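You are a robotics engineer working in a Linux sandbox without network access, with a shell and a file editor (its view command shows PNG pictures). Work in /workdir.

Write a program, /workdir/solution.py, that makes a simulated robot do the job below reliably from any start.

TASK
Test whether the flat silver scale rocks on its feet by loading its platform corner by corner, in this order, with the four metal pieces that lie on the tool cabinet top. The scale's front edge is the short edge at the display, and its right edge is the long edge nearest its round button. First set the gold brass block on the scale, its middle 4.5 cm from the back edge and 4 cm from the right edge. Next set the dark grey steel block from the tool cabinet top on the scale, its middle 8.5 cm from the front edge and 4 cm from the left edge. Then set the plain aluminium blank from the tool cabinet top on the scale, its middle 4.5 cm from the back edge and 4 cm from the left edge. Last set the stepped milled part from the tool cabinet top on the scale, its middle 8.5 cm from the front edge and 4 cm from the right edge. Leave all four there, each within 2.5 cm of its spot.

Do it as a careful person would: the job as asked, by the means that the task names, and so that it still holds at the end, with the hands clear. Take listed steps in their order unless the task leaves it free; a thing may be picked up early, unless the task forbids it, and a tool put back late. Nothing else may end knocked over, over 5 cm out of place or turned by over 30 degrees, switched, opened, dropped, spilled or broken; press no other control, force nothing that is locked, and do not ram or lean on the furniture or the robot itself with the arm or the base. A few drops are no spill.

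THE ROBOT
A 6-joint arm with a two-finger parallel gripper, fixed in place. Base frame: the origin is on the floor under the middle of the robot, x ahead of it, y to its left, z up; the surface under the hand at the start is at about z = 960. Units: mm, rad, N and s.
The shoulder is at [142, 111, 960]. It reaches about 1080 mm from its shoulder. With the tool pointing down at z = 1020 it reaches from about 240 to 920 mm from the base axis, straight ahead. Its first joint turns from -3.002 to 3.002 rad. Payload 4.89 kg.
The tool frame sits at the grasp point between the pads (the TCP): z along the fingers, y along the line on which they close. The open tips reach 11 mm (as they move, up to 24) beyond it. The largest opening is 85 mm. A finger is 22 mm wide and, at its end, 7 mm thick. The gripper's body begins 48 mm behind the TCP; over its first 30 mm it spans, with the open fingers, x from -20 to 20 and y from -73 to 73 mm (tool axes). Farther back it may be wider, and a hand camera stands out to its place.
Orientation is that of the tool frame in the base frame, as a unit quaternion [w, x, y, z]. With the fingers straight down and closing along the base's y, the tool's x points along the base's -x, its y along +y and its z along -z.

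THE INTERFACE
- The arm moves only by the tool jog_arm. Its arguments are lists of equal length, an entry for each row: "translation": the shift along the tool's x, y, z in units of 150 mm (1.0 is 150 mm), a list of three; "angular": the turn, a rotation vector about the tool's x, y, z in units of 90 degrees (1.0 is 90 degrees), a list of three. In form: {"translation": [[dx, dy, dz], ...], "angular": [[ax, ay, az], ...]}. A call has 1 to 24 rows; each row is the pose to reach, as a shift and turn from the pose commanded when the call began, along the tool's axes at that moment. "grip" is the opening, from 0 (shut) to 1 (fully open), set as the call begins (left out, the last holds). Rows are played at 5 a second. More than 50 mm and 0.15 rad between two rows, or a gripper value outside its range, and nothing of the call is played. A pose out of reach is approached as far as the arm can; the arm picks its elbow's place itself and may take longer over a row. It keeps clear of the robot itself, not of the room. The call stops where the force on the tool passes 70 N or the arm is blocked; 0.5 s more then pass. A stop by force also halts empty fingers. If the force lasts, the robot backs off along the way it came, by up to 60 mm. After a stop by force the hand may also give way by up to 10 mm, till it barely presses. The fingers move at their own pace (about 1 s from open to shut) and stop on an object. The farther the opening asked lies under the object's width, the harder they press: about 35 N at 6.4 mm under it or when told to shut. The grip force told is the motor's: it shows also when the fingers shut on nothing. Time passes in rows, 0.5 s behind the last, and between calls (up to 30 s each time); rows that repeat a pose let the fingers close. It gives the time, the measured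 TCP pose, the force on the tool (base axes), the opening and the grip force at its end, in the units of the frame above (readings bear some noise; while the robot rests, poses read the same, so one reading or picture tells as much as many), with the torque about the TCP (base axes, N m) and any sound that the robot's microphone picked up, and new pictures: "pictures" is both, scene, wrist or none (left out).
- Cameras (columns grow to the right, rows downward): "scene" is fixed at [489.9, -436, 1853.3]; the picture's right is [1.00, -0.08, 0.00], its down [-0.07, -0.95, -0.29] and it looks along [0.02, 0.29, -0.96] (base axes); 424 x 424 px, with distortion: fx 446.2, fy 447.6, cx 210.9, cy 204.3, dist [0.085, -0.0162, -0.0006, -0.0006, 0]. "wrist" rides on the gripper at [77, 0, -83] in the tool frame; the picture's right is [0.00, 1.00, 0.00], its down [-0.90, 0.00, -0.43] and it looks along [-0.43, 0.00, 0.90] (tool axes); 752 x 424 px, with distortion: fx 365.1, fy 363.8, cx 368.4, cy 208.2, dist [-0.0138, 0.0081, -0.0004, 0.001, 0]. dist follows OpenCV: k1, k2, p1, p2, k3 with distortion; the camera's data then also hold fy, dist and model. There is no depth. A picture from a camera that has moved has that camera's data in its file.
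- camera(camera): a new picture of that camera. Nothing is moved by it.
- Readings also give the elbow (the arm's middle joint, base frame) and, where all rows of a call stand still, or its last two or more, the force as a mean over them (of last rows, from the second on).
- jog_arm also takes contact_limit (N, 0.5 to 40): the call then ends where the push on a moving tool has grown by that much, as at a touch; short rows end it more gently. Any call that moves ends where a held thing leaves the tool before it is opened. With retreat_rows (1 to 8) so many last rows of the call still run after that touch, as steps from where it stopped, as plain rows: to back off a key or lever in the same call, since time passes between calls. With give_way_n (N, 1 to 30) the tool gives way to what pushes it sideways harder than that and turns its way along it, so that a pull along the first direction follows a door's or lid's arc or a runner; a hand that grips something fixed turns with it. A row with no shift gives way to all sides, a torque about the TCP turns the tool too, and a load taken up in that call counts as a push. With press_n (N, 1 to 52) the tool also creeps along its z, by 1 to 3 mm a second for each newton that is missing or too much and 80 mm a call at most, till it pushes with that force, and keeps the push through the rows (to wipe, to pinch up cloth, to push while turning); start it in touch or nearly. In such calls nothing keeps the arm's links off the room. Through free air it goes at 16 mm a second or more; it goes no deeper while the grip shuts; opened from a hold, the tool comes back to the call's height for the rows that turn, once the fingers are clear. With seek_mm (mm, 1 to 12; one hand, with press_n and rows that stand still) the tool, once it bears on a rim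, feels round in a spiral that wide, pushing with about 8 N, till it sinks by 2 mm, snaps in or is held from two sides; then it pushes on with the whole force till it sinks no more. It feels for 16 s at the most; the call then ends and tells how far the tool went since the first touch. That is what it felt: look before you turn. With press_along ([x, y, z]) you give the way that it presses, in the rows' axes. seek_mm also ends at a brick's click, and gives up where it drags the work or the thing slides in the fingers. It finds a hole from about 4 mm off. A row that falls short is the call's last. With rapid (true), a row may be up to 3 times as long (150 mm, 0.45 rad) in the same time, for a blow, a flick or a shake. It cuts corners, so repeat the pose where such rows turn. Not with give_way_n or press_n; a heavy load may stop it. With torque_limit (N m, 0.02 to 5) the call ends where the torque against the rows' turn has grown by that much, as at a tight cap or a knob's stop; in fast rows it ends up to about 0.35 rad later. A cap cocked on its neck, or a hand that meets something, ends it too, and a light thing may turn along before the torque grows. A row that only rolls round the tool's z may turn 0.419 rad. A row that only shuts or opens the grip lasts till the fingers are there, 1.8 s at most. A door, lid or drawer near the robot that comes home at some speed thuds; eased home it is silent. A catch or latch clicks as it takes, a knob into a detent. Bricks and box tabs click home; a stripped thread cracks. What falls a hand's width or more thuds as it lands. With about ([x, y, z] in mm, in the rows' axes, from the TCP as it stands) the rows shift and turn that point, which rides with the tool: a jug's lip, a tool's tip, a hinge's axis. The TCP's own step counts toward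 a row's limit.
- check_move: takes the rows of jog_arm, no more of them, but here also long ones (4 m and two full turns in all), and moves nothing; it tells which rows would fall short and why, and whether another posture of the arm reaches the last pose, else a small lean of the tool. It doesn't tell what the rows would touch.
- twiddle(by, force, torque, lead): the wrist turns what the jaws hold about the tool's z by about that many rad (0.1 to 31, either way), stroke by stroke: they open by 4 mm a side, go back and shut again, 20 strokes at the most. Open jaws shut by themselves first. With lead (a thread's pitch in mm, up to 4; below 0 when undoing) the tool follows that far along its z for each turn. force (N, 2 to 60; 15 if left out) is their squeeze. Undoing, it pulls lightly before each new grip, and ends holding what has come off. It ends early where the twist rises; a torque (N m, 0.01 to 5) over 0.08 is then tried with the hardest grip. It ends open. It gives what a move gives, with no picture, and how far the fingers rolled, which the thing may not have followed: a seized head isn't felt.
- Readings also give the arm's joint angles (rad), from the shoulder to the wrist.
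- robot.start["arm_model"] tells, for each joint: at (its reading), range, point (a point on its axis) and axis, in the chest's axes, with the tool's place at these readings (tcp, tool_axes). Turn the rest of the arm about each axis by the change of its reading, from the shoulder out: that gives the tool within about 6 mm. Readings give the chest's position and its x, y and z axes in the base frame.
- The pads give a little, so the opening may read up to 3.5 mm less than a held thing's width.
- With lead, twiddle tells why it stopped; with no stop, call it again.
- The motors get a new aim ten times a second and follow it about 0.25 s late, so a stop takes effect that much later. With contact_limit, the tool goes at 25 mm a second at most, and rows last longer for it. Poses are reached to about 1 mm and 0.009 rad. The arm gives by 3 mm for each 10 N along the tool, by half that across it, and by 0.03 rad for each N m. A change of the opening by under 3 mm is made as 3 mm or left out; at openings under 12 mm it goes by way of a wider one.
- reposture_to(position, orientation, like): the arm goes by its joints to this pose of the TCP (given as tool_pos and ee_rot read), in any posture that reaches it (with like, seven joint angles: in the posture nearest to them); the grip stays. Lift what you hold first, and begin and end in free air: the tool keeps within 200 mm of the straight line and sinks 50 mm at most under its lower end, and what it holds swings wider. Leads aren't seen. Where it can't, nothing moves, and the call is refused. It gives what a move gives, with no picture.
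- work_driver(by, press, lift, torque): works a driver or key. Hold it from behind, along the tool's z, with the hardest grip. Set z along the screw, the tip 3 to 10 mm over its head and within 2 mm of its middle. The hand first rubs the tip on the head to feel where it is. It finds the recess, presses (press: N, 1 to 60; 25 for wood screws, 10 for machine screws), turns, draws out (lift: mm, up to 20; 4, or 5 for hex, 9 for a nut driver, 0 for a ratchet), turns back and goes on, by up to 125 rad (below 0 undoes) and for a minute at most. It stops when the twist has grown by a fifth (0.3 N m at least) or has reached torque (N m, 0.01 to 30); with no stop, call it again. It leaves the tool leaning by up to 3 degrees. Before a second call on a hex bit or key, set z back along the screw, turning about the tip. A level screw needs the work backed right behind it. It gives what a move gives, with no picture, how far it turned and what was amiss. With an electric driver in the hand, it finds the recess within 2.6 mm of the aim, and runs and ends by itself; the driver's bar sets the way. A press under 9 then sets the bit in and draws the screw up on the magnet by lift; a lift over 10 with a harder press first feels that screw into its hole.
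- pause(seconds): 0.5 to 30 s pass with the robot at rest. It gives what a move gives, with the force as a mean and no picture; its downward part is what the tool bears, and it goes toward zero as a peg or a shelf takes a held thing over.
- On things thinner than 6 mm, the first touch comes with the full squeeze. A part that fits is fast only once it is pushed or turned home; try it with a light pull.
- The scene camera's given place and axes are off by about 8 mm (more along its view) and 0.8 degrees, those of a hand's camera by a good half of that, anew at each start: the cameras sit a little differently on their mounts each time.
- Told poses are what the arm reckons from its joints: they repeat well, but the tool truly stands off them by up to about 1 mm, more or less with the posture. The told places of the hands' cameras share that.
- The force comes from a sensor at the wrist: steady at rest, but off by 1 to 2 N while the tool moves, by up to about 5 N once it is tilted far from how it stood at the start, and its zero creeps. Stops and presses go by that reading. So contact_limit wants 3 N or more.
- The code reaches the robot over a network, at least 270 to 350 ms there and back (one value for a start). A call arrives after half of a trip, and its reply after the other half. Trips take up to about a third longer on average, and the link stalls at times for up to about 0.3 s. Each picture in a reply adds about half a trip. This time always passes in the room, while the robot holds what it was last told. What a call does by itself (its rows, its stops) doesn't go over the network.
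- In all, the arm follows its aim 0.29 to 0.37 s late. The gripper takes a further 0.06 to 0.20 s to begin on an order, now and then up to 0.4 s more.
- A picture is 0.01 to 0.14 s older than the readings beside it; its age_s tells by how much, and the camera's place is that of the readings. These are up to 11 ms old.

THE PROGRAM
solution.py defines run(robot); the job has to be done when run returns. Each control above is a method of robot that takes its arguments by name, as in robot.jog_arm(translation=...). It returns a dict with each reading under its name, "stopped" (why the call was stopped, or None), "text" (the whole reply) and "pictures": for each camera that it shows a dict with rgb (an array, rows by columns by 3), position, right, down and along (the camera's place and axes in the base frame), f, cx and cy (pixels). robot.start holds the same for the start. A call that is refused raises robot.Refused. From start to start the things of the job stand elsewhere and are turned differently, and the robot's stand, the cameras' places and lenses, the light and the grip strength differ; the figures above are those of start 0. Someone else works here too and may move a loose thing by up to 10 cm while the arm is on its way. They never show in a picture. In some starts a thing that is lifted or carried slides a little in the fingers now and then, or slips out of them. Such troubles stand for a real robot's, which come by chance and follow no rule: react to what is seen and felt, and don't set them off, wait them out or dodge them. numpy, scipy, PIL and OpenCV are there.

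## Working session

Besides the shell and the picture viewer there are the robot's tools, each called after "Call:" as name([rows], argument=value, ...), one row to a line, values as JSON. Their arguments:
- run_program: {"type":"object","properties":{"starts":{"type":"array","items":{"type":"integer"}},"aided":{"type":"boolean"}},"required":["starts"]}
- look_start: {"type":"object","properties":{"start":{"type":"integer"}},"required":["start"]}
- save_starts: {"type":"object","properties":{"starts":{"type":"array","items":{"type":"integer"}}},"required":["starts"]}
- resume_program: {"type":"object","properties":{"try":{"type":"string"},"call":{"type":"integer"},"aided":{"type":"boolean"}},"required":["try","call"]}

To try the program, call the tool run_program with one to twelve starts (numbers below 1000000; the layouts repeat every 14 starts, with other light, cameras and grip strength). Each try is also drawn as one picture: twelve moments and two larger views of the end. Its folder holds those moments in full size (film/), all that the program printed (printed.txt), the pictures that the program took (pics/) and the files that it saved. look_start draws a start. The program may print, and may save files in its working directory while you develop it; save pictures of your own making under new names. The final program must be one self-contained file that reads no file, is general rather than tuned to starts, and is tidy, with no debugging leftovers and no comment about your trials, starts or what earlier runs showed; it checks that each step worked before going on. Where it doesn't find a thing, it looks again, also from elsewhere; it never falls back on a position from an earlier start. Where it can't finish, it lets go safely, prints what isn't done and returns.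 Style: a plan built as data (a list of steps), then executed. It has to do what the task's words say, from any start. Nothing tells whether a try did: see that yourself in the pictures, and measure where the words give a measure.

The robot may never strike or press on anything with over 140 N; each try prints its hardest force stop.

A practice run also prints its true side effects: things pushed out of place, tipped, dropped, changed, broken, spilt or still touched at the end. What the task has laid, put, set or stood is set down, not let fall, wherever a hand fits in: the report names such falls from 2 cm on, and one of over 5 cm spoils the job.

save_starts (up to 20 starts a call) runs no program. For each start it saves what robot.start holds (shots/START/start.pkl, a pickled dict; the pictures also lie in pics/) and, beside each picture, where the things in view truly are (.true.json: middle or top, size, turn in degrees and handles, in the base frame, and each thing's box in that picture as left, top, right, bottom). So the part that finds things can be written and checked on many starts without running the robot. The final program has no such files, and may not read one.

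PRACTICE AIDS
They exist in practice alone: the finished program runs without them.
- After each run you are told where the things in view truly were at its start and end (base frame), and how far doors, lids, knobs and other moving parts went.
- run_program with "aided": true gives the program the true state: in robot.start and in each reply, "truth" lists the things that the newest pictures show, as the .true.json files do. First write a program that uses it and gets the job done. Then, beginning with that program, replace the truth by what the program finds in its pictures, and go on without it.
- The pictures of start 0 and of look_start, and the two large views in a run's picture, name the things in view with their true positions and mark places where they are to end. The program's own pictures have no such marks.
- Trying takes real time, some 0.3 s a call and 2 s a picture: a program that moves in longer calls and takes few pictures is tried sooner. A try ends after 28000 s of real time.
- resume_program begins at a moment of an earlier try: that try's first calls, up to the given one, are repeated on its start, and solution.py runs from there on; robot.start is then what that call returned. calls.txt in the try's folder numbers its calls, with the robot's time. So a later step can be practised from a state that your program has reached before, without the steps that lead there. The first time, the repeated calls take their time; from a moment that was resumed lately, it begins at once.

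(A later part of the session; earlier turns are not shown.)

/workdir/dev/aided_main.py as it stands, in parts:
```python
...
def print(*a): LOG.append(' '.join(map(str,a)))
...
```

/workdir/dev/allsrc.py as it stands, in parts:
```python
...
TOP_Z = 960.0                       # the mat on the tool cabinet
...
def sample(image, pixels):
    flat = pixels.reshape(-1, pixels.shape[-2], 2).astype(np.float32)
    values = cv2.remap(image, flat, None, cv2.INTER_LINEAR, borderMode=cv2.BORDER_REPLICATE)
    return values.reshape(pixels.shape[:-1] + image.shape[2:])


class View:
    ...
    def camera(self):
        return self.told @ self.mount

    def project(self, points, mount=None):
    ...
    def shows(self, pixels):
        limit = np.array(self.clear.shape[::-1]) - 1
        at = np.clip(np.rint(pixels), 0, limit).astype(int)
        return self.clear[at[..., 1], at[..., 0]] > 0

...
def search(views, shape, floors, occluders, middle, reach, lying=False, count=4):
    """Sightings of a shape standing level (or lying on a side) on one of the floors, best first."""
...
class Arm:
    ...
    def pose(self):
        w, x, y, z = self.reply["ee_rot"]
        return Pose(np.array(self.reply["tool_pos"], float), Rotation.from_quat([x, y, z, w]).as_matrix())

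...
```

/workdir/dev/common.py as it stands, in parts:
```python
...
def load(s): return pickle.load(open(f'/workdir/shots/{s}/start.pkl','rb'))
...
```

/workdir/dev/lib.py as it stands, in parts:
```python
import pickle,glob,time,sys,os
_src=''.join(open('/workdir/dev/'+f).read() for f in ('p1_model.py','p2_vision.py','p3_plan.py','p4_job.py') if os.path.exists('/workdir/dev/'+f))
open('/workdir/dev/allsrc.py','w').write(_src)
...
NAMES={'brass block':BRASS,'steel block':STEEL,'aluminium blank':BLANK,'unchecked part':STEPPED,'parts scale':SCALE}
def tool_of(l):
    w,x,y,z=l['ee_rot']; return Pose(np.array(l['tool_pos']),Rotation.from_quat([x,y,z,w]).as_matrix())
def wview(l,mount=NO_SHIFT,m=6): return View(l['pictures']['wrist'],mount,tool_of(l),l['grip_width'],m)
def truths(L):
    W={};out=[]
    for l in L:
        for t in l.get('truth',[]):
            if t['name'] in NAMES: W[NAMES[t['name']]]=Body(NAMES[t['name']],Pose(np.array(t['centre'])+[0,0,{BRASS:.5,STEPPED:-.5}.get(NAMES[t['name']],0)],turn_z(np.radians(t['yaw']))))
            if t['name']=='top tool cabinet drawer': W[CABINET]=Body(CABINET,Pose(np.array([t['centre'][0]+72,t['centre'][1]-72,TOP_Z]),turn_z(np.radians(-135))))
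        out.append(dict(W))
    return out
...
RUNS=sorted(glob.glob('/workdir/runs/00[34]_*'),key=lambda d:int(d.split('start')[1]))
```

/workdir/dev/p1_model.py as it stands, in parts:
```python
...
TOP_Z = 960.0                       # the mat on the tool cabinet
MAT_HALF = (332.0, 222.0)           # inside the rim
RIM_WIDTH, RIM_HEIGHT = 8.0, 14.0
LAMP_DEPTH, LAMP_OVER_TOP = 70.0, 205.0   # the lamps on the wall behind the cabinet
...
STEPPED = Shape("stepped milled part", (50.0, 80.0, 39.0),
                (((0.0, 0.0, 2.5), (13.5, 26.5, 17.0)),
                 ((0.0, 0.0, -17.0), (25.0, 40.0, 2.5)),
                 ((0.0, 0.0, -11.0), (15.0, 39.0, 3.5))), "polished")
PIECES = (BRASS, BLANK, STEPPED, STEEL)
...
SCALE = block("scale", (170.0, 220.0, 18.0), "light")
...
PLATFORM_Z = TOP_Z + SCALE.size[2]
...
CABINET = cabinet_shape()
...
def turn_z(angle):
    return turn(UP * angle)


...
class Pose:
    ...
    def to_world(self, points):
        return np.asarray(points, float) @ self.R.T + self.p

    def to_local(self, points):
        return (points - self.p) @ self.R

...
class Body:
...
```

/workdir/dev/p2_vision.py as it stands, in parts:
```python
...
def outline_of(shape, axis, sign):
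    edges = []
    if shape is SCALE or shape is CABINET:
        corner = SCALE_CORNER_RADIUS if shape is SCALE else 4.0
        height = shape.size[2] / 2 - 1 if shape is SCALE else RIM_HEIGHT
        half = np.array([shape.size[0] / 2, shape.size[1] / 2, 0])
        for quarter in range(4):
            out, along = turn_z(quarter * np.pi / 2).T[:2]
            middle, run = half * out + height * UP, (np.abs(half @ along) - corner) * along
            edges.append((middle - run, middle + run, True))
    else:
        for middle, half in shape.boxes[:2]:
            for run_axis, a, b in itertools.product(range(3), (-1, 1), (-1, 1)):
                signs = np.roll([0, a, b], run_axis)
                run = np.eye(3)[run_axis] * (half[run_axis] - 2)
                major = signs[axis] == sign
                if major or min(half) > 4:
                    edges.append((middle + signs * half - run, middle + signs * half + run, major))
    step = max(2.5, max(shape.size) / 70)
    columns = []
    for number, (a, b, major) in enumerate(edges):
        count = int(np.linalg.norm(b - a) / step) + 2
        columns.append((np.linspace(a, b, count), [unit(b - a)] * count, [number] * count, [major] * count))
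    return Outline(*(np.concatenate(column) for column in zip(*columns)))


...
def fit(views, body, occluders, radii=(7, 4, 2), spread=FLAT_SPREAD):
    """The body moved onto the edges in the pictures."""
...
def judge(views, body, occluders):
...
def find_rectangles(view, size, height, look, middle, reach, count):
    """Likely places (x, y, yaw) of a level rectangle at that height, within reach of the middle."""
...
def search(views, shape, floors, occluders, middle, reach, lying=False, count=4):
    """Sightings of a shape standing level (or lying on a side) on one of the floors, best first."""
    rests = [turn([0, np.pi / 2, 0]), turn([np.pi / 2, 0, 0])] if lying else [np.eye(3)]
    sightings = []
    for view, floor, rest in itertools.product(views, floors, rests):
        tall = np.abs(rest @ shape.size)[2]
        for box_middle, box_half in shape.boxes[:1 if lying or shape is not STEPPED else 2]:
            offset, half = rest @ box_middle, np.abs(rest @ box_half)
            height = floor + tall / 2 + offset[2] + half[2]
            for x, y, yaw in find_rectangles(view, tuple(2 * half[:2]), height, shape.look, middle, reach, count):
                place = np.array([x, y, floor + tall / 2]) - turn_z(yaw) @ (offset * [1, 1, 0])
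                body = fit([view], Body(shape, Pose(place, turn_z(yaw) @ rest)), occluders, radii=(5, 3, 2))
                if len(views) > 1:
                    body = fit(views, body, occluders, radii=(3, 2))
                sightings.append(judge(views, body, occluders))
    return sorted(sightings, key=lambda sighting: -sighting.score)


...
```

View /workdir/dev/o.png

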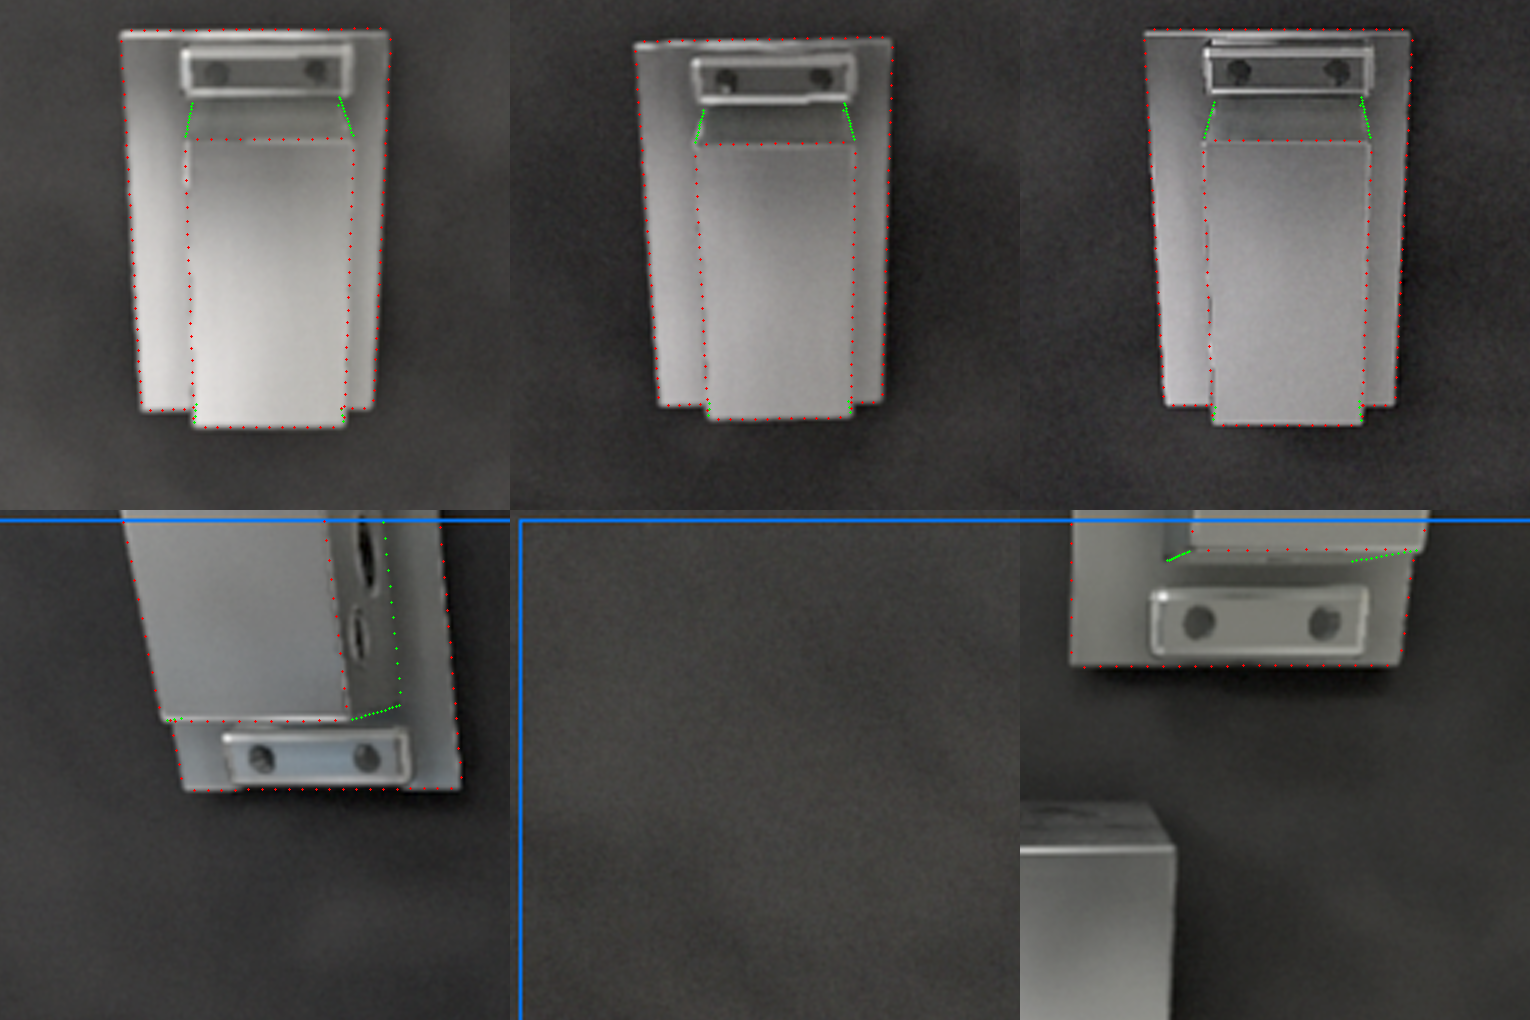

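```bash
cd /workdir/dev; python3 - <<'E'
s=open('p1_model.py').read()
s=s.replace('''(((0.0, 0.0, 2.5), (13.5, 26.5, 17.0)),
                 ((0.0, 0.0, -17.0), (25.0, 40.0, 2.5)),
                 ((0.0, 0.0, -11.0), (15.0, 39.0, 3.5)))''','''(((2.0, 1.0, 2.75), (14.0, 27.0, 16.75)),
                 ((0.0, 0.0, -16.75), (25.0, 40.0, 2.75)),
                 ((2.0, 0.0, -11.0), (15.0, 39.0, 3.0)))''')
open('p1_model.py','w').write(s)
E
cat > t9.py <<'E'
from lib import *
M=pickle.load(open('mounts.pkl','rb'))
import collections
rows=[]
for d in (RUNS[2],RUNS[7]):
  L=pickle.load(open(d+'/log.pkl','rb'));TT=truths(L);mount=Pose(*M[d]);cab=TT[4][CABINET]
  for name,(o,n,t,rng) in dict(right=([-332,0],[-1,0],[0,1],(-170,-130)),back=([0,222],[0,1],[1,0],(-60,0)),front=([0,-222],[0,-1],[1,0],(-40,40)),left=([332,0],[1,0],[0,1],(-50,50))).items():
    s=np.arange(-25,30,.25);A=[];
    for i,l in enumerate(L):
        if 'wrist' not in l.get('pictures',{}) or l['tag'].startswith('held') or l['tag']=='down': continue
        v=wview(l,mount)
        P=np.array(o)+s[:,None,None]*np.array(n)+np.linspace(*rng,20)[None,:,None]*np.array(t)
        uv=v.project(cab.pose.to_world(np.dstack([P,np.zeros(P.shape[:2])])))
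        if not v.shows(uv).all(): continue
        prof=sample(v.tones[False],uv).mean(1);g=np.gradient(prof)
        c=cab.pose.to_local(v.camera.p);slope=((np.array(o)-c[:2])@n)/c[2]
        pk=[(float(s[k]),round(float(g[k]*4),1)) for k in range(1,len(s)-1) if abs(g[k])>.04 and abs(g[k])>=abs(g[k-1]) and abs(g[k])>abs(g[k+1])]
        A.append((round(float(slope),2),pk))
    for a in sorted(A)[::max(1,len(A)//3)]: print(d[-6:],name,a)
E
python3 t9.py
```

```text
start2 right (0.37, [(-2.5, -0.2), (-0.5, 1.4), (4.0, 1.1), (5.75, -0.2), (12.25, -0.5)])
start2 right (0.74, [(-0.75, 0.8), (7.25, 0.7)])
start2 right (0.86, [(-0.75, 0.8), (8.75, 0.6)])
start2 back (1.02, [(-6.5, 0.4), (-5.25, 0.6), (-4.75, 0.6), (-3.25, 0.4), (2.75, 0.2), (4.5, 0.3), (5.25, 0.3), (6.5, 0.2), (14.75, 0.3), (18.0, 0.2)])
start2 back (1.03, [(-7.0, 0.3), (-5.5, 0.5), (-4.5, 0.5), (-3.0, 0.4), (4.0, 0.2), (6.0, 0.2), (6.5, 0.2), (13.75, 0.2), (15.25, 0.3), (16.0, 0.3), (17.75, 0.2)])
start2 front (-0.01, [(-2.75, -0.3), (-1.5, -0.4), (-0.75, -0.3), (3.5, 2.2), (9.25, 0.3), (10.0, 0.3), (11.75, 0.3), (12.75, 0.3)])
start2 left (0.88, [(-1.75, 0.2), (8.0, 0.7), (17.0, -0.5)])
start7 right (0.87, [(-1.75, 0.8), (7.75, 0.6)])
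start7 right (0.88, [(-1.5, 0.8), (8.0, 0.6)])
start7 back (0.92, [(-5.5, 0.4), (-4.0, 0.7), (-2.5, 0.5), (-1.25, 0.2), (3.5, 0.2), (5.25, 0.3), (6.5, 0.3), (9.5, -0.2), (14.75, 0.3)])
start7 back (1.0, [(-5.0, 0.6), (-2.25, 0.3), (4.25, 0.3), (5.5, 0.4), (10.0, -0.2), (14.0, 0.2), (15.25, 0.3), (16.0, 0.3), (17.25, 0.2), (18.5, 0.2), (19.75, 0.2), (21.0, 0.2), (21.5, 0.2)])
start7 back (1.02, [(-7.5, 0.2), (-5.75, 0.5), (-4.75, 0.6), (-3.75, 0.6), (-2.25, 0.3), (5.0, 0.3), (5.5, 0.3), (7.5, 0.3), (13.25, 0.2), (14.0, 0.2), (15.25, 0.3), (17.5, 0.2)])
start7 back (1.12, [(-4.0, 0.8), (-2.75, 0.6), (7.0, 0.5), (8.0, 0.5), (10.75, -0.3), (12.0, -0.2), (17.5, 0.3)])
start7 back (1.18, [(-5.75, 0.4), (-4.75, 0.8), (-4.25, 0.8), (-3.25, 0.6), (-2.0, 0.3), (6.75, 0.3), (8.25, 0.6), (9.5, 0.4), (11.5, -0.3), (13.0, -0.2), (17.25, 0.3), (18.75, 0.2)])
start7 front (0.16, [(3.25, 1.3), (11.25, 0.2)])
start7 left (0.1, [(0.75, 1.4), (9.75, -0.2)])
start7 left (0.88, [(-0.75, 0.2), (8.75, 0.7), (17.75, -0.6)])
start7 left (0.91, [(-0.75, 0.3), (9.25, 0.7), (18.25, -0.7)])
```

```bash
cd /workdir/dev; python3 - <<'E'
s=open('p1_model.py').read()
s=s.replace("MAT_HALF = (332.0, 222.0)","MAT_HALF = (331.0, 221.5)").replace("RIM_WIDTH, RIM_HEIGHT = 8.0, 14.0","RIM_WIDTH, RIM_HEIGHT = 8.5, 10.5")
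open('p1_model.py','w').write(s)
s=open('p2_vision.py').read()
s=s.replace('''            edges.append((middle - run, middle + run, True))
''','''            edges.append((middle - run, middle + run, True))
            if shape is CABINET:
                edges.append((half * out - run, half * out + run, False))
''')
s=s.replace('''    sightings = []
    for view, floor, rest in itertools.product(views, floors, rests):
''','''    flips = (0.0, np.pi) if shape is STEPPED else (0.0,)
    sightings = []
    for view, floor, rest in itertools.product(views, floors, rests):
''')
s=s.replace('''            for x, y, yaw in find_rectangles(view, tuple(2 * half[:2]), height, shape.look, middle, reach, count):
                place = np.array([x, y, floor + tall / 2]) - turn_z(yaw) @ (offset * [1, 1, 0])
                body = fit([view], Body(shape, Pose(place, turn_z(yaw) @ rest)), occluders, radii=(5, 3, 2))
''','''            places = find_rectangles(view, tuple(2 * half[:2]), height, shape.look, middle, reach, count)
            for (x, y, yaw), flip in itertools.product(places, flips):
                spin = turn_z(yaw + flip)
                place = np.array([x, y, floor + tall / 2]) - spin @ (offset * [1, 1, 0])
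                body = fit([view], Body(shape, Pose(place, spin @ rest)), occluders, radii=(5, 3, 2))
''')
open('p2_vision.py','w').write(s)
E
sed -i 's/\[0\]+72,t\[.centre.\]\[1\]-72/[0]+69.3,t["centre"][1]-69.3/' lib.py
cat > t10.py <<'E'
from lib import *
import collections
M=pickle.load(open('mounts.pkl','rb'));R=collections.defaultdict(list)
for d in RUNS:
    L=pickle.load(open(d+'/log.pkl','rb'));TT=truths(L);mount=Pose(*M[d])
    for i,l in enumerate(L):
        if 'wrist' not in l.get('pictures',{}) or l['tag']=='start': continue
        v=wview(l,mount);T=TT[max(i,4)];fresh={NAMES.get(t['name']) for t in l['truth']}
        kind='held' if l['tag'] in('held lift','held carry','held close') else 'near' if l['tag']=='down' else 'far'
        for sh in (SCALE,*PIECES):
            if sh not in fresh: continue
            if T[sh].pose.p[2]-sh.size[2]/2>PLATFORM_Z+3 or (kind=='held' and sh is not SCALE and np.linalg.norm(T[sh].pose.p-tool_of(l).p)<40): continue
            occ=[T[k] for k in PIECES if k is not sh]
            b=fit([v],T[sh],occ);j=judge([v],b,occ)
            if j.in_view>.55: R[sh.name,'scale' if T[sh].pose.p[2]>985 else 'mat',kind].append((j.score,np.linalg.norm(b.pose.p-T[sh].pose.p),j.support,j.weak_side,j.looks_right,d[-6:],i))
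for k in sorted(R):
    a=sorted(R[k]);s=[x[0] for x in a]
    print(k,len(a),np.percentile(s,[0,5,20,50]).round(2).tolist(),'err',np.percentile([x[1] for x in a],[50,100]),[(x[5],x[6],round(float(x[2]),2),round(float(x[3]),2),bool(x[4])) for x in a[:3] if x[0]<.6])
E
python3 t10.py
```

```text
('aluminium blank', 'mat', 'far') 50 [0.56, 0.7, 0.93, 0.96] err [1.2 2.4] [('start1', 2, 0.78, 0.01, True)]
('aluminium blank', 'mat', 'near') 19 [0.75, 0.81, 0.89, 0.96] err [1.3 1.9] []
('aluminium blank', 'scale', 'far') 43 [0.58, 0.63, 0.9, 0.95] err [0.9 2. ] [('tart12', 55, 0.7, 0.2, True), ('start5', 57, 0.71, 0.22, True)]
('brass block', 'mat', 'far') 76 [0.8, 0.83, 0.89, 0.92] err [1.  2.1] []
('brass block', 'mat', 'held') 2 [0.79, 0.79, 0.81, 0.85] err [1.2 1.4] []
('brass block', 'mat', 'near') 35 [0.73, 0.86, 0.91, 0.95] err [1.  1.9] []
('brass block', 'scale', 'far') 67 [0.53, 0.63, 0.87, 0.94] err [1.1 2.3] [('start9', 69, 0.75, 0.31, True), ('tart13', 17, 0.65, 0.29, True)]
('brass block', 'scale', 'held') 13 [0.74, 0.77, 0.8, 0.94] err [1.2 2. ] []
('scale', 'mat', 'far') 132 [0.82, 0.95, 0.98, 0.99] err [1.2 2. ] []
('steel block', 'mat', 'far') 78 [0.75, 0.9, 0.94, 0.96] err [0.9 2.2] []
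('steel block', 'mat', 'held') 7 [0.93, 0.93, 0.93, 0.96] err [0.9 2. ] []
('steel block', 'mat', 'near') 33 [0.63, 0.86, 0.92, 0.95] err [0.9 2.2] []
('steel block', 'scale', 'far') 62 [0.57, 0.63, 0.81, 0.89] err [0.9 2.5] [('tart11', 72, 0.74, 0.16, True), ('tart13', 54, 0.75, 0.2, True), ('start9', 70, 0.74, 0.19, True)]
('steel block', 'scale', 'held') 14 [0.77, 0.77, 0.78, 0.82] err [0.7 2.6] []
('stepped milled part', 'mat', 'far') 64 [0.73, 0.74, 0.79, 0.85] err [1. 2.] []
('stepped milled part', 'mat', 'held') 10 [0.6, 0.68, 0.81, 0.89] err [1.3 1.9] [('tart11', 58, 0.75, 0.24, True)]
('stepped milled part', 'mat', 'near') 40 [0.62, 0.69, 0.77, 0.85] err [1.2 2.1] []
('stepped milled part', 'scale', 'far') 42 [0.77, 0.8, 0.82, 0.86] err [1.1 2.4] []
```

```bash
cd /workdir/dev; cat > t11.py <<'E'
from lib import *
import collections
from multiprocessing import Pool
cv2.setNumThreads(1)
M=pickle.load(open('mounts.pkl','rb'))
def one(d):
    out=[]
    L=pickle.load(open(d+'/log.pkl','rb'));TT=truths(L);mount=Pose(*M[d])
    idx=[i for i,l in enumerate(L) if 'wrist' in l.get('pictures',{}) and (l['tag'] in('lost','final') or i in(1,2) or l['tag'].startswith('hover') or l['tag']=='held release')]
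    for i in idx[int(d.split('start')[1])%2::2]:
        l=L[i];v=wview(l,mount);T=TT[max(i,4)]
        for sh in PIECES:
            occ=[T[k] for k in PIECES if k is not sh]
            S=search([v],sh,[TOP_Z,PLATFORM_Z],occ,T[sh].pose.p+[30,-40,0],150)
            j=judge([v],fit([v],T[sh],occ),occ)
            err=[np.linalg.norm(s.body.pose.p-T[sh].pose.p) for s in S]
            good=max([s.score for s,e in zip(S,err) if e<5],default=0)
            bad=max([(s.score,round(float(e)),round(float(s.in_view),2),round(float(s.body.pose.p[2]-T[sh].pose.p[2]))) for s,e in zip(S,err) if e>=5],default=(0,0,0,0))
            out.append((sh.name[:7],d[-6:],i,round(float(j.in_view),2),round(float(j.score),2),round(float(good),2),round(float(bad[0]),2),bad[1:]))
    return out
if __name__=='__main__':
    t0=time.time()
    R=sum(Pool(2).map(one,RUNS),[]);print(len(R),time.time()-t0)
    print('missed',*[r for r in R if r[3]>.6 and r[5]<r[4]-.1],sep='\n')
    print('false',*sorted([r for r in R if r[6]>.5],key=lambda r:-r[6])[:25],sep='\n')
    print(len([r for r in R if r[6]>.5]),len([r for r in R if r[6]>r[5] and r[3]>.6]))
E
OMP_NUM_THREADS=1 OPENBLAS_NUM_THREADS=1 python3 t11.py
```

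```text
400 177.60148286819458
missed
('brass b', 'start0', 50, 0.73, 0.97, 0.27, 0.48, (19, 0.77, -18))
('alumini', 'start0', 50, 0.69, 0.97, 0.0, 0.53, (121, 0.64, -18))
('steel b', 'start1', 19, 1.0, 0.92, 0.79, 0.52, (107, 0.67, 18))
('brass b', 'start1', 53, 0.75, 0.98, 0.51, 0.43, (21, 1.0, -18))
('brass b', 'start2', 54, 0.75, 0.98, 0.31, 0.39, (24, 1.0, -18))
('brass b', 'start3', 16, 1.0, 0.94, 0.49, 0.43, (6, 1.0, 0))
('steel b', 'start3', 41, 0.67, 0.93, 0.0, 0.5, (17, 1.0, 0))
('brass b', 'start4', 55, 0.77, 0.99, 0.31, 0.48, (11, 0.66, 0))
('alumini', 'start4', 55, 0.71, 0.98, 0.0, 0.59, (124, 0.86, -18))
('steel b', 'start5', 45, 0.69, 0.95, 0.0, 0.46, (18, 1.0, 0))
('brass b', 'start6', 70, 0.66, 0.97, 0.41, 0.48, (21, 1.0, -18))
('brass b', 'start8', 54, 1.0, 0.96, 0.5, 0.39, (22, 1.0, -18))
('alumini', 'start8', 54, 0.73, 0.98, 0.0, 0.67, (122, 0.64, -18))
('steel b', 'start9', 69, 1.0, 0.73, 0.62, 0.29, (26, 1.0, -18))
('steel b', 'tart10', 52, 0.65, 1.0, 0.0, 0.76, (11, 0.75, 0))
('brass b', 'tart12', 55, 1.0, 0.98, 0.48, 0.49, (21, 1.0, -18))
('alumini', 'tart12', 55, 0.73, 0.58, 0.0, 0.77, (86, 1.0, -18))
false
('steel b', 'start1', 2, 0.69, 0.98, 0.98, 0.95, (19, 0.66, 18))
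('brass b', 'tart10', 1, 0.83, 0.88, 0.93, 0.89, (23, 0.8, 18))
('brass b', 'start0', 1, 1.0, 0.89, 0.89, 0.87, (22, 1.0, 18))
('alumini', 'tart10', 1, 0.65, 0.96, 0.96, 0.87, (28, 0.62, 18))
('steel b', 'start4', 1, 1.0, 0.96, 0.96, 0.83, (20, 1.0, 18))
('steel b', 'start5', 22, 1.0, 0.91, 0.93, 0.83, (115, 0.75, 18))
('brass b', 'start8', 1, 0.8, 0.96, 0.96, 0.83, (22, 0.78, 18))
('steel b', 'start9', 2, 0.6, 0.95, 0.95, 0.83, (19, 0.57, 18))
('steel b', 'start7', 39, 0.77, 0.98, 0.98, 0.82, (18, 0.73, 18))
('alumini', 'start5', 56, 0.54, 0.85, 0.0, 0.81, (85, 1.0, -18))
('steel b', 'start0', 5, 0.5, 0.85, 0.85, 0.8, (20, 0.45, 18))
('steel b', 'start3', 55, 0.5, 0.83, 0.83, 0.79, (25, 0.52, -18))
('steel b', 'start7', 2, 0.3, 0.69, 0.0, 0.79, (115, 0.47, 0))
('brass b', 'tart10', 39, 0.55, 0.92, 0.94, 0.78, (22, 0.66, -18))
('alumini', 'tart12', 55, 0.73, 0.58, 0.0, 0.77, (86, 1.0, -18))
('steel b', 'start3', 2, 0.65, 0.95, 0.95, 0.76, (18, 0.6, 18))
('steel b', 'start5', 2, 0.77, 0.88, 0.84, 0.76, (90, 0.42, 0))
('stepped', 'start5', 58, 0.92, 0.86, 0.86, 0.76, (24, 0.92, -18))
('steel b', 'tart10', 52, 0.65, 1.0, 0.0, 0.76, (11, 0.75, 0))
('steel b', 'start5', 15, 1.0, 0.98, 0.98, 0.74, (27, 1.0, 18))
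('steel b', 'start7', 31, 0.61, 0.96, 0.96, 0.74, (15, 0.61, 0))
('brass b', 'start9', 46, 0.55, 0.92, 0.93, 0.74, (9, 0.61, 0))
('steel b', 'tart11', 2, 0.24, 0.0, 0.0, 0.74, (109, 0.43, 0))
('brass b', 'tart12', 1, 1.0, 0.92, 0.92, 0.74, (21, 1.0, 18))
('brass b', 'tart10', 72, 0.56, 0.62, 0.0, 0.73, (19, 0.64, -18))
111 12
```

```bash
cd /workdir; ls; ls dev; wc -l dev/*.py; cat dev/p1_model.py
```

```text
dev
pics
runs
shots
solution.py
start0
aided_main.py
allsrc.py
common.py
ev.py
lib.py
m_a.png
m_b.png
m_c.png
mont.py
mounts.pkl
mv.py
o.png
o2.png
p1_model.py
p2_vision.py
p3_plan.py
t1.py
t10.py
t11.py
t2.py
t3.py
t4.py
t5.py
t6.py
t7.py
t8.py
t9.py
    84 dev/aided_main.py
   893 dev/allsrc.py
    23 dev/common.py
    11 dev/ev.py
    27 dev/lib.py
    12 dev/mont.py
    24 dev/mv.py
   249 dev/p1_model.py
   390 dev/p2_vision.py
   254 dev/p3_plan.py
    20 dev/t1.py
    18 dev/t10.py
    26 dev/t11.py
    27 dev/t2.py
    13 dev/t3.py
    25 dev/t4.py
    14 dev/t5.py
    24 dev/t6.py
    10 dev/t7.py
    39 dev/t8.py
    19 dev/t9.py
  2202 total
"""Load the four corners of the flat scale with the four metal pieces, in order.

Lengths are in mm and angles in rad, in the robot's base frame unless said otherwise.
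"""
import functools
import itertools
from dataclasses import dataclass

import cv2
import numpy as np
from scipy import ndimage, sparse
from scipy.sparse import csgraph
from scipy.spatial.transform import Rotation

# ---------------------------------------------------------------- the things

TOP_Z = 960.0                       # the mat on the tool cabinet
MAT_HALF = (331.0, 221.5)           # inside the rim
RIM_WIDTH, RIM_HEIGHT = 8.5, 10.5
LAMP_DEPTH, LAMP_OVER_TOP = 70.0, 205.0   # the lamps on the wall behind the cabinet
UP = np.array([0.0, 0.0, 1.0])


@dataclass(frozen=True)
class Shape:
    """Boxes (middle, half size) round the middle of a thing; a piece is held by its first box."""
    name: str
    size: tuple
    boxes: tuple
    look: str


def block(name, size, look):
    return Shape(name, size, (((0.0, 0.0, 0.0), tuple(s / 2 for s in size)),), look)


BRASS = block("brass block", (50.0, 60.0, 25.0), "gold")
STEEL = block("steel block", (50.0, 70.0, 20.0), "dark")
BLANK = block("aluminium blank", (50.0, 80.0, 40.0), "light")
STEPPED = Shape("stepped milled part", (50.0, 80.0, 39.0),
                (((2.0, 1.0, 2.75), (14.0, 27.0, 16.75)),
                 ((0.0, 0.0, -16.75), (25.0, 40.0, 2.75)),
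                 ((2.0, 0.0, -11.0), (15.0, 39.0, 3.0))), "polished")
PIECES = (BRASS, BLANK, STEPPED, STEEL)

# The scale's x points to its right edge and its y to its back edge.
SCALE = block("scale", (170.0, 220.0, 18.0), "light")
SCALE_CORNER_RADIUS = 18.0
BUTTON_AT, BUTTON_RADIUS = (55.0, -86.0), 9.0
PLATFORM_Z = TOP_Z + SCALE.size[2]


def cabinet_shape():
    """The cabinet's rim, with the wall and its lamps on the +y side; the origin is on the mat."""
    (a, b), w, h = MAT_HALF, RIM_WIDTH / 2, RIM_HEIGHT / 2
    rim = [((s * (a + w), 0.0, h), (w, b + 2 * w, h)) for s in (-1, 1)]
    rim += [((0.0, s * (b + w), h), (a + 2 * w, w, h)) for s in (-1, 1)]
    wall = ((0.0, b + 2 * w + 100, 500.0), (1000.0, 100.0, 600.0))
    lamps = ((0.0, b + 2 * w, LAMP_OVER_TOP + 400), (1000.0, LAMP_DEPTH, 400.0))
    return Shape("tool cabinet", (2 * a, 2 * b, 0.0), (*rim, wall, lamps), "mat")


CABINET = cabinet_shape()


# ---------------------------------------------------------------- geometry

def turn(vector):
    return cv2.Rodrigues(np.asarray(vector, float))[0]


def turn_z(angle):
    return turn(UP * angle)


def turn_vector(matrix):
    return Rotation.from_matrix(matrix).as_rotvec()


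def wrap(angle):
    return (angle + np.pi) % (2 * np.pi) - np.pi


def unit(vector):
    return vector / np.maximum(np.linalg.norm(vector, axis=-1, keepdims=True), 1e-9)


@dataclass(frozen=True, eq=False)
class Pose:
    p: np.ndarray
    R: np.ndarray

    def __matmul__(self, other):
        return Pose(self.to_world(other.p), self.R @ other.R)

    def inverse(self):
        return Pose(-self.p @ self.R, self.R.T)

    def to_world(self, points):
        return np.asarray(points, float) @ self.R.T + self.p

    def to_local(self, points):
        return (points - self.p) @ self.R

    def shifted(self, by):
        return Pose(self.p + by, self.R)

    def backed(self, distance):
        return self.shifted(-distance * self.R[:, 2])

    @property
    def yaw(self):
        return np.arctan2(self.R[1, 0], self.R[0, 0])


@dataclass(frozen=True, eq=False)
class Body:
    shape: Shape
    pose: Pose

    def distance(self, points, boxes=slice(None)):
        """Signed distance of each point from the body."""
        local = self.pose.to_local(points)
        nearest = np.full(local.shape[:-1], np.inf)
        for middle, half in self.shape.boxes[boxes]:
            out = np.abs(local - middle) - half
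            gap = np.linalg.norm(np.maximum(out, 0), axis=-1) + np.minimum(out.max(-1), 0)
            nearest = np.minimum(nearest, gap)
        return nearest

    def corners(self):
        signs = np.array(list(itertools.product((-1, 1), repeat=3)))
        return self.pose.to_world(np.vstack([m + signs * h for m, h in self.shape.boxes]))


def standing(shape, xy, yaw, floor):
    return Body(shape, Pose(np.array([xy[0], xy[1], floor + shape.size[2] / 2]), turn_z(yaw)))


def box_points(low, high, step):
    """Points on the faces of a box."""
    axes = [np.linspace(a, b, int(np.ceil(abs(b - a) / step)) + 1) for a, b in zip(low, high)]
    grid = np.stack(np.meshgrid(*axes, indexing="ij"), -1)
    on_face = np.ones(grid.shape[:3], bool)
    on_face[1:-1, 1:-1, 1:-1] = False
    return grid[on_face]


def shape_points(shape, step=8.0):
    return np.vstack([box_points(np.subtract(m, h), np.add(m, h), step) for m, h in shape.boxes])


# ---------------------------------------------------------------- the hand

FULL_OPENING = 85.0
FINGERS_DOWN = np.diag([-1.0, 1.0, -1.0])


def hand_axes(heading, lean=0.0):
    """Tool axes with the camera looking towards the heading and the fingers leaning that way."""
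    return turn_z(heading) @ turn([0.0, -lean, 0.0]) @ FINGERS_DOWN


def tip_reach(opening):
    """How far the finger tips stand beyond the TCP; they swing forward as they close."""
    return 11.0 + 0.95 * (np.sqrt(57.0 ** 2 - (opening / 2 - 5.0) ** 2) - 43.0)


def finger_boxes(opening):
    """The fingers as boxes (low corner, high corner) in the tool frame."""
    inner, tip = opening / 2, tip_reach(opening)
    boxes = []
    for side in (-1, 1):
        boxes.append(((-11, side * inner, tip - 38), (11, side * (inner + 7.5), tip)))
        boxes.append(((-14, side * inner, tip - 58), (14, side * (inner + 20), tip - 32)))
    return boxes


HAND_BODY = np.vstack([box_points((-20, -73, -78), (20, 73, -48), 12),
                       box_points((-38, -60, -145), (38, 60, -78), 20),
                       box_points((62, -20, -118), (106, 20, -74), 11),
                       box_points((-45, -45, -300), (45, 45, -145), 30)])


def hand_points(*openings):
    fingers = [box_points(*box, 5.5) for opening in openings for box in finger_boxes(opening)]
    return np.vstack([*fingers, HAND_BODY])


def clearance(points, bodies):
    return min((body.distance(points).min() for body in bodies), default=np.inf)


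class Kinematics:
    """The arm's joints, to tell which poses it reaches without changing its posture."""

    ELBOW, LEAST_BEND, JOINT_MARGIN = 3, 0.27, 0.2

    def __init__(self, start):
        model, chest = start["arm_model"], np.array(start["chest position"])
        self.home = np.array(model["at"])
        self.axes = np.array(model["axis"])
        self.points = np.array(model["point"]) + chest
        self.tool = Pose(np.array(model["tcp"]) + chest, np.array(model["tool_axes"]).T)
        self.live = np.linalg.norm(self.axes, axis=1) > 0.5
        self.limits = np.array(model["range"]) + [self.JOINT_MARGIN, -self.JOINT_MARGIN]
        self.limits[self.ELBOW, 0] = self.LEAST_BEND

    def forward(self, joints):
        chain = Pose(np.zeros(3), np.eye(3))
        axes, points = [], []
        for axis, point, angle in zip(self.axes, self.points, joints - self.home):
            axes.append(chain.R @ axis)
            points.append(chain.to_world(point))
            swing = turn(axis * angle)
            chain = chain @ Pose(point - swing @ point, swing)
        return chain @ self.tool, np.array(axes), np.array(points)

    def reaches(self, pose):
        joints = self.home.copy()
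        joints[0] += wrap(self.bearing(pose.p) - self.bearing(self.tool.p))
        joints[-1] = wrap(joints[0] - self.heading(pose))
        for _ in range(40):
            tool, axes, points = self.forward(joints)
            miss = np.r_[(pose.p - tool.p) / 400, cv2.Rodrigues(pose.R @ tool.R.T)[0].ravel()]
            if np.linalg.norm(miss) < 1e-3:
                inside = (joints > self.limits[:, 0]) & (joints < self.limits[:, 1])
                return bool(inside[self.live].all())
            jacobian = np.c_[np.cross(axes, tool.p - points) / 400, axes].T
            step = jacobian.T @ np.linalg.solve(jacobian @ jacobian.T + 1e-4 * np.eye(6), miss)
            joints += step * min(1.0, 0.3 / np.abs(step).max())
        return False

    def bearing(self, point):
        """About the first joint's angle with the tool over this point."""
        x, y = point[:2] - self.points[0, :2]
        return np.arctan2(y, x) - np.arcsin(min(1.0, 135.0 / np.hypot(x, y)))

    def heading(self, pose):
        """The tool's turn about the vertical, counted so that it never passes the wrist's stop."""
        bearing = self.bearing(pose.p)
        return bearing + wrap(np.arctan2(-pose.R[0, 1], pose.R[1, 1]) - bearing)

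    def between(self, a, b, share):
        from_heading, to_heading = self.heading(a), self.heading(b)
        from_tilt, to_tilt = turn_z(-from_heading) @ a.R, turn_z(-to_heading) @ b.R
        tilt = from_tilt @ turn(share * turn_vector(from_tilt.T @ to_tilt))
        heading = from_heading + share * (to_heading - from_heading)
        return Pose(a.p + share * (b.p - a.p), turn_z(heading) @ tilt)
```

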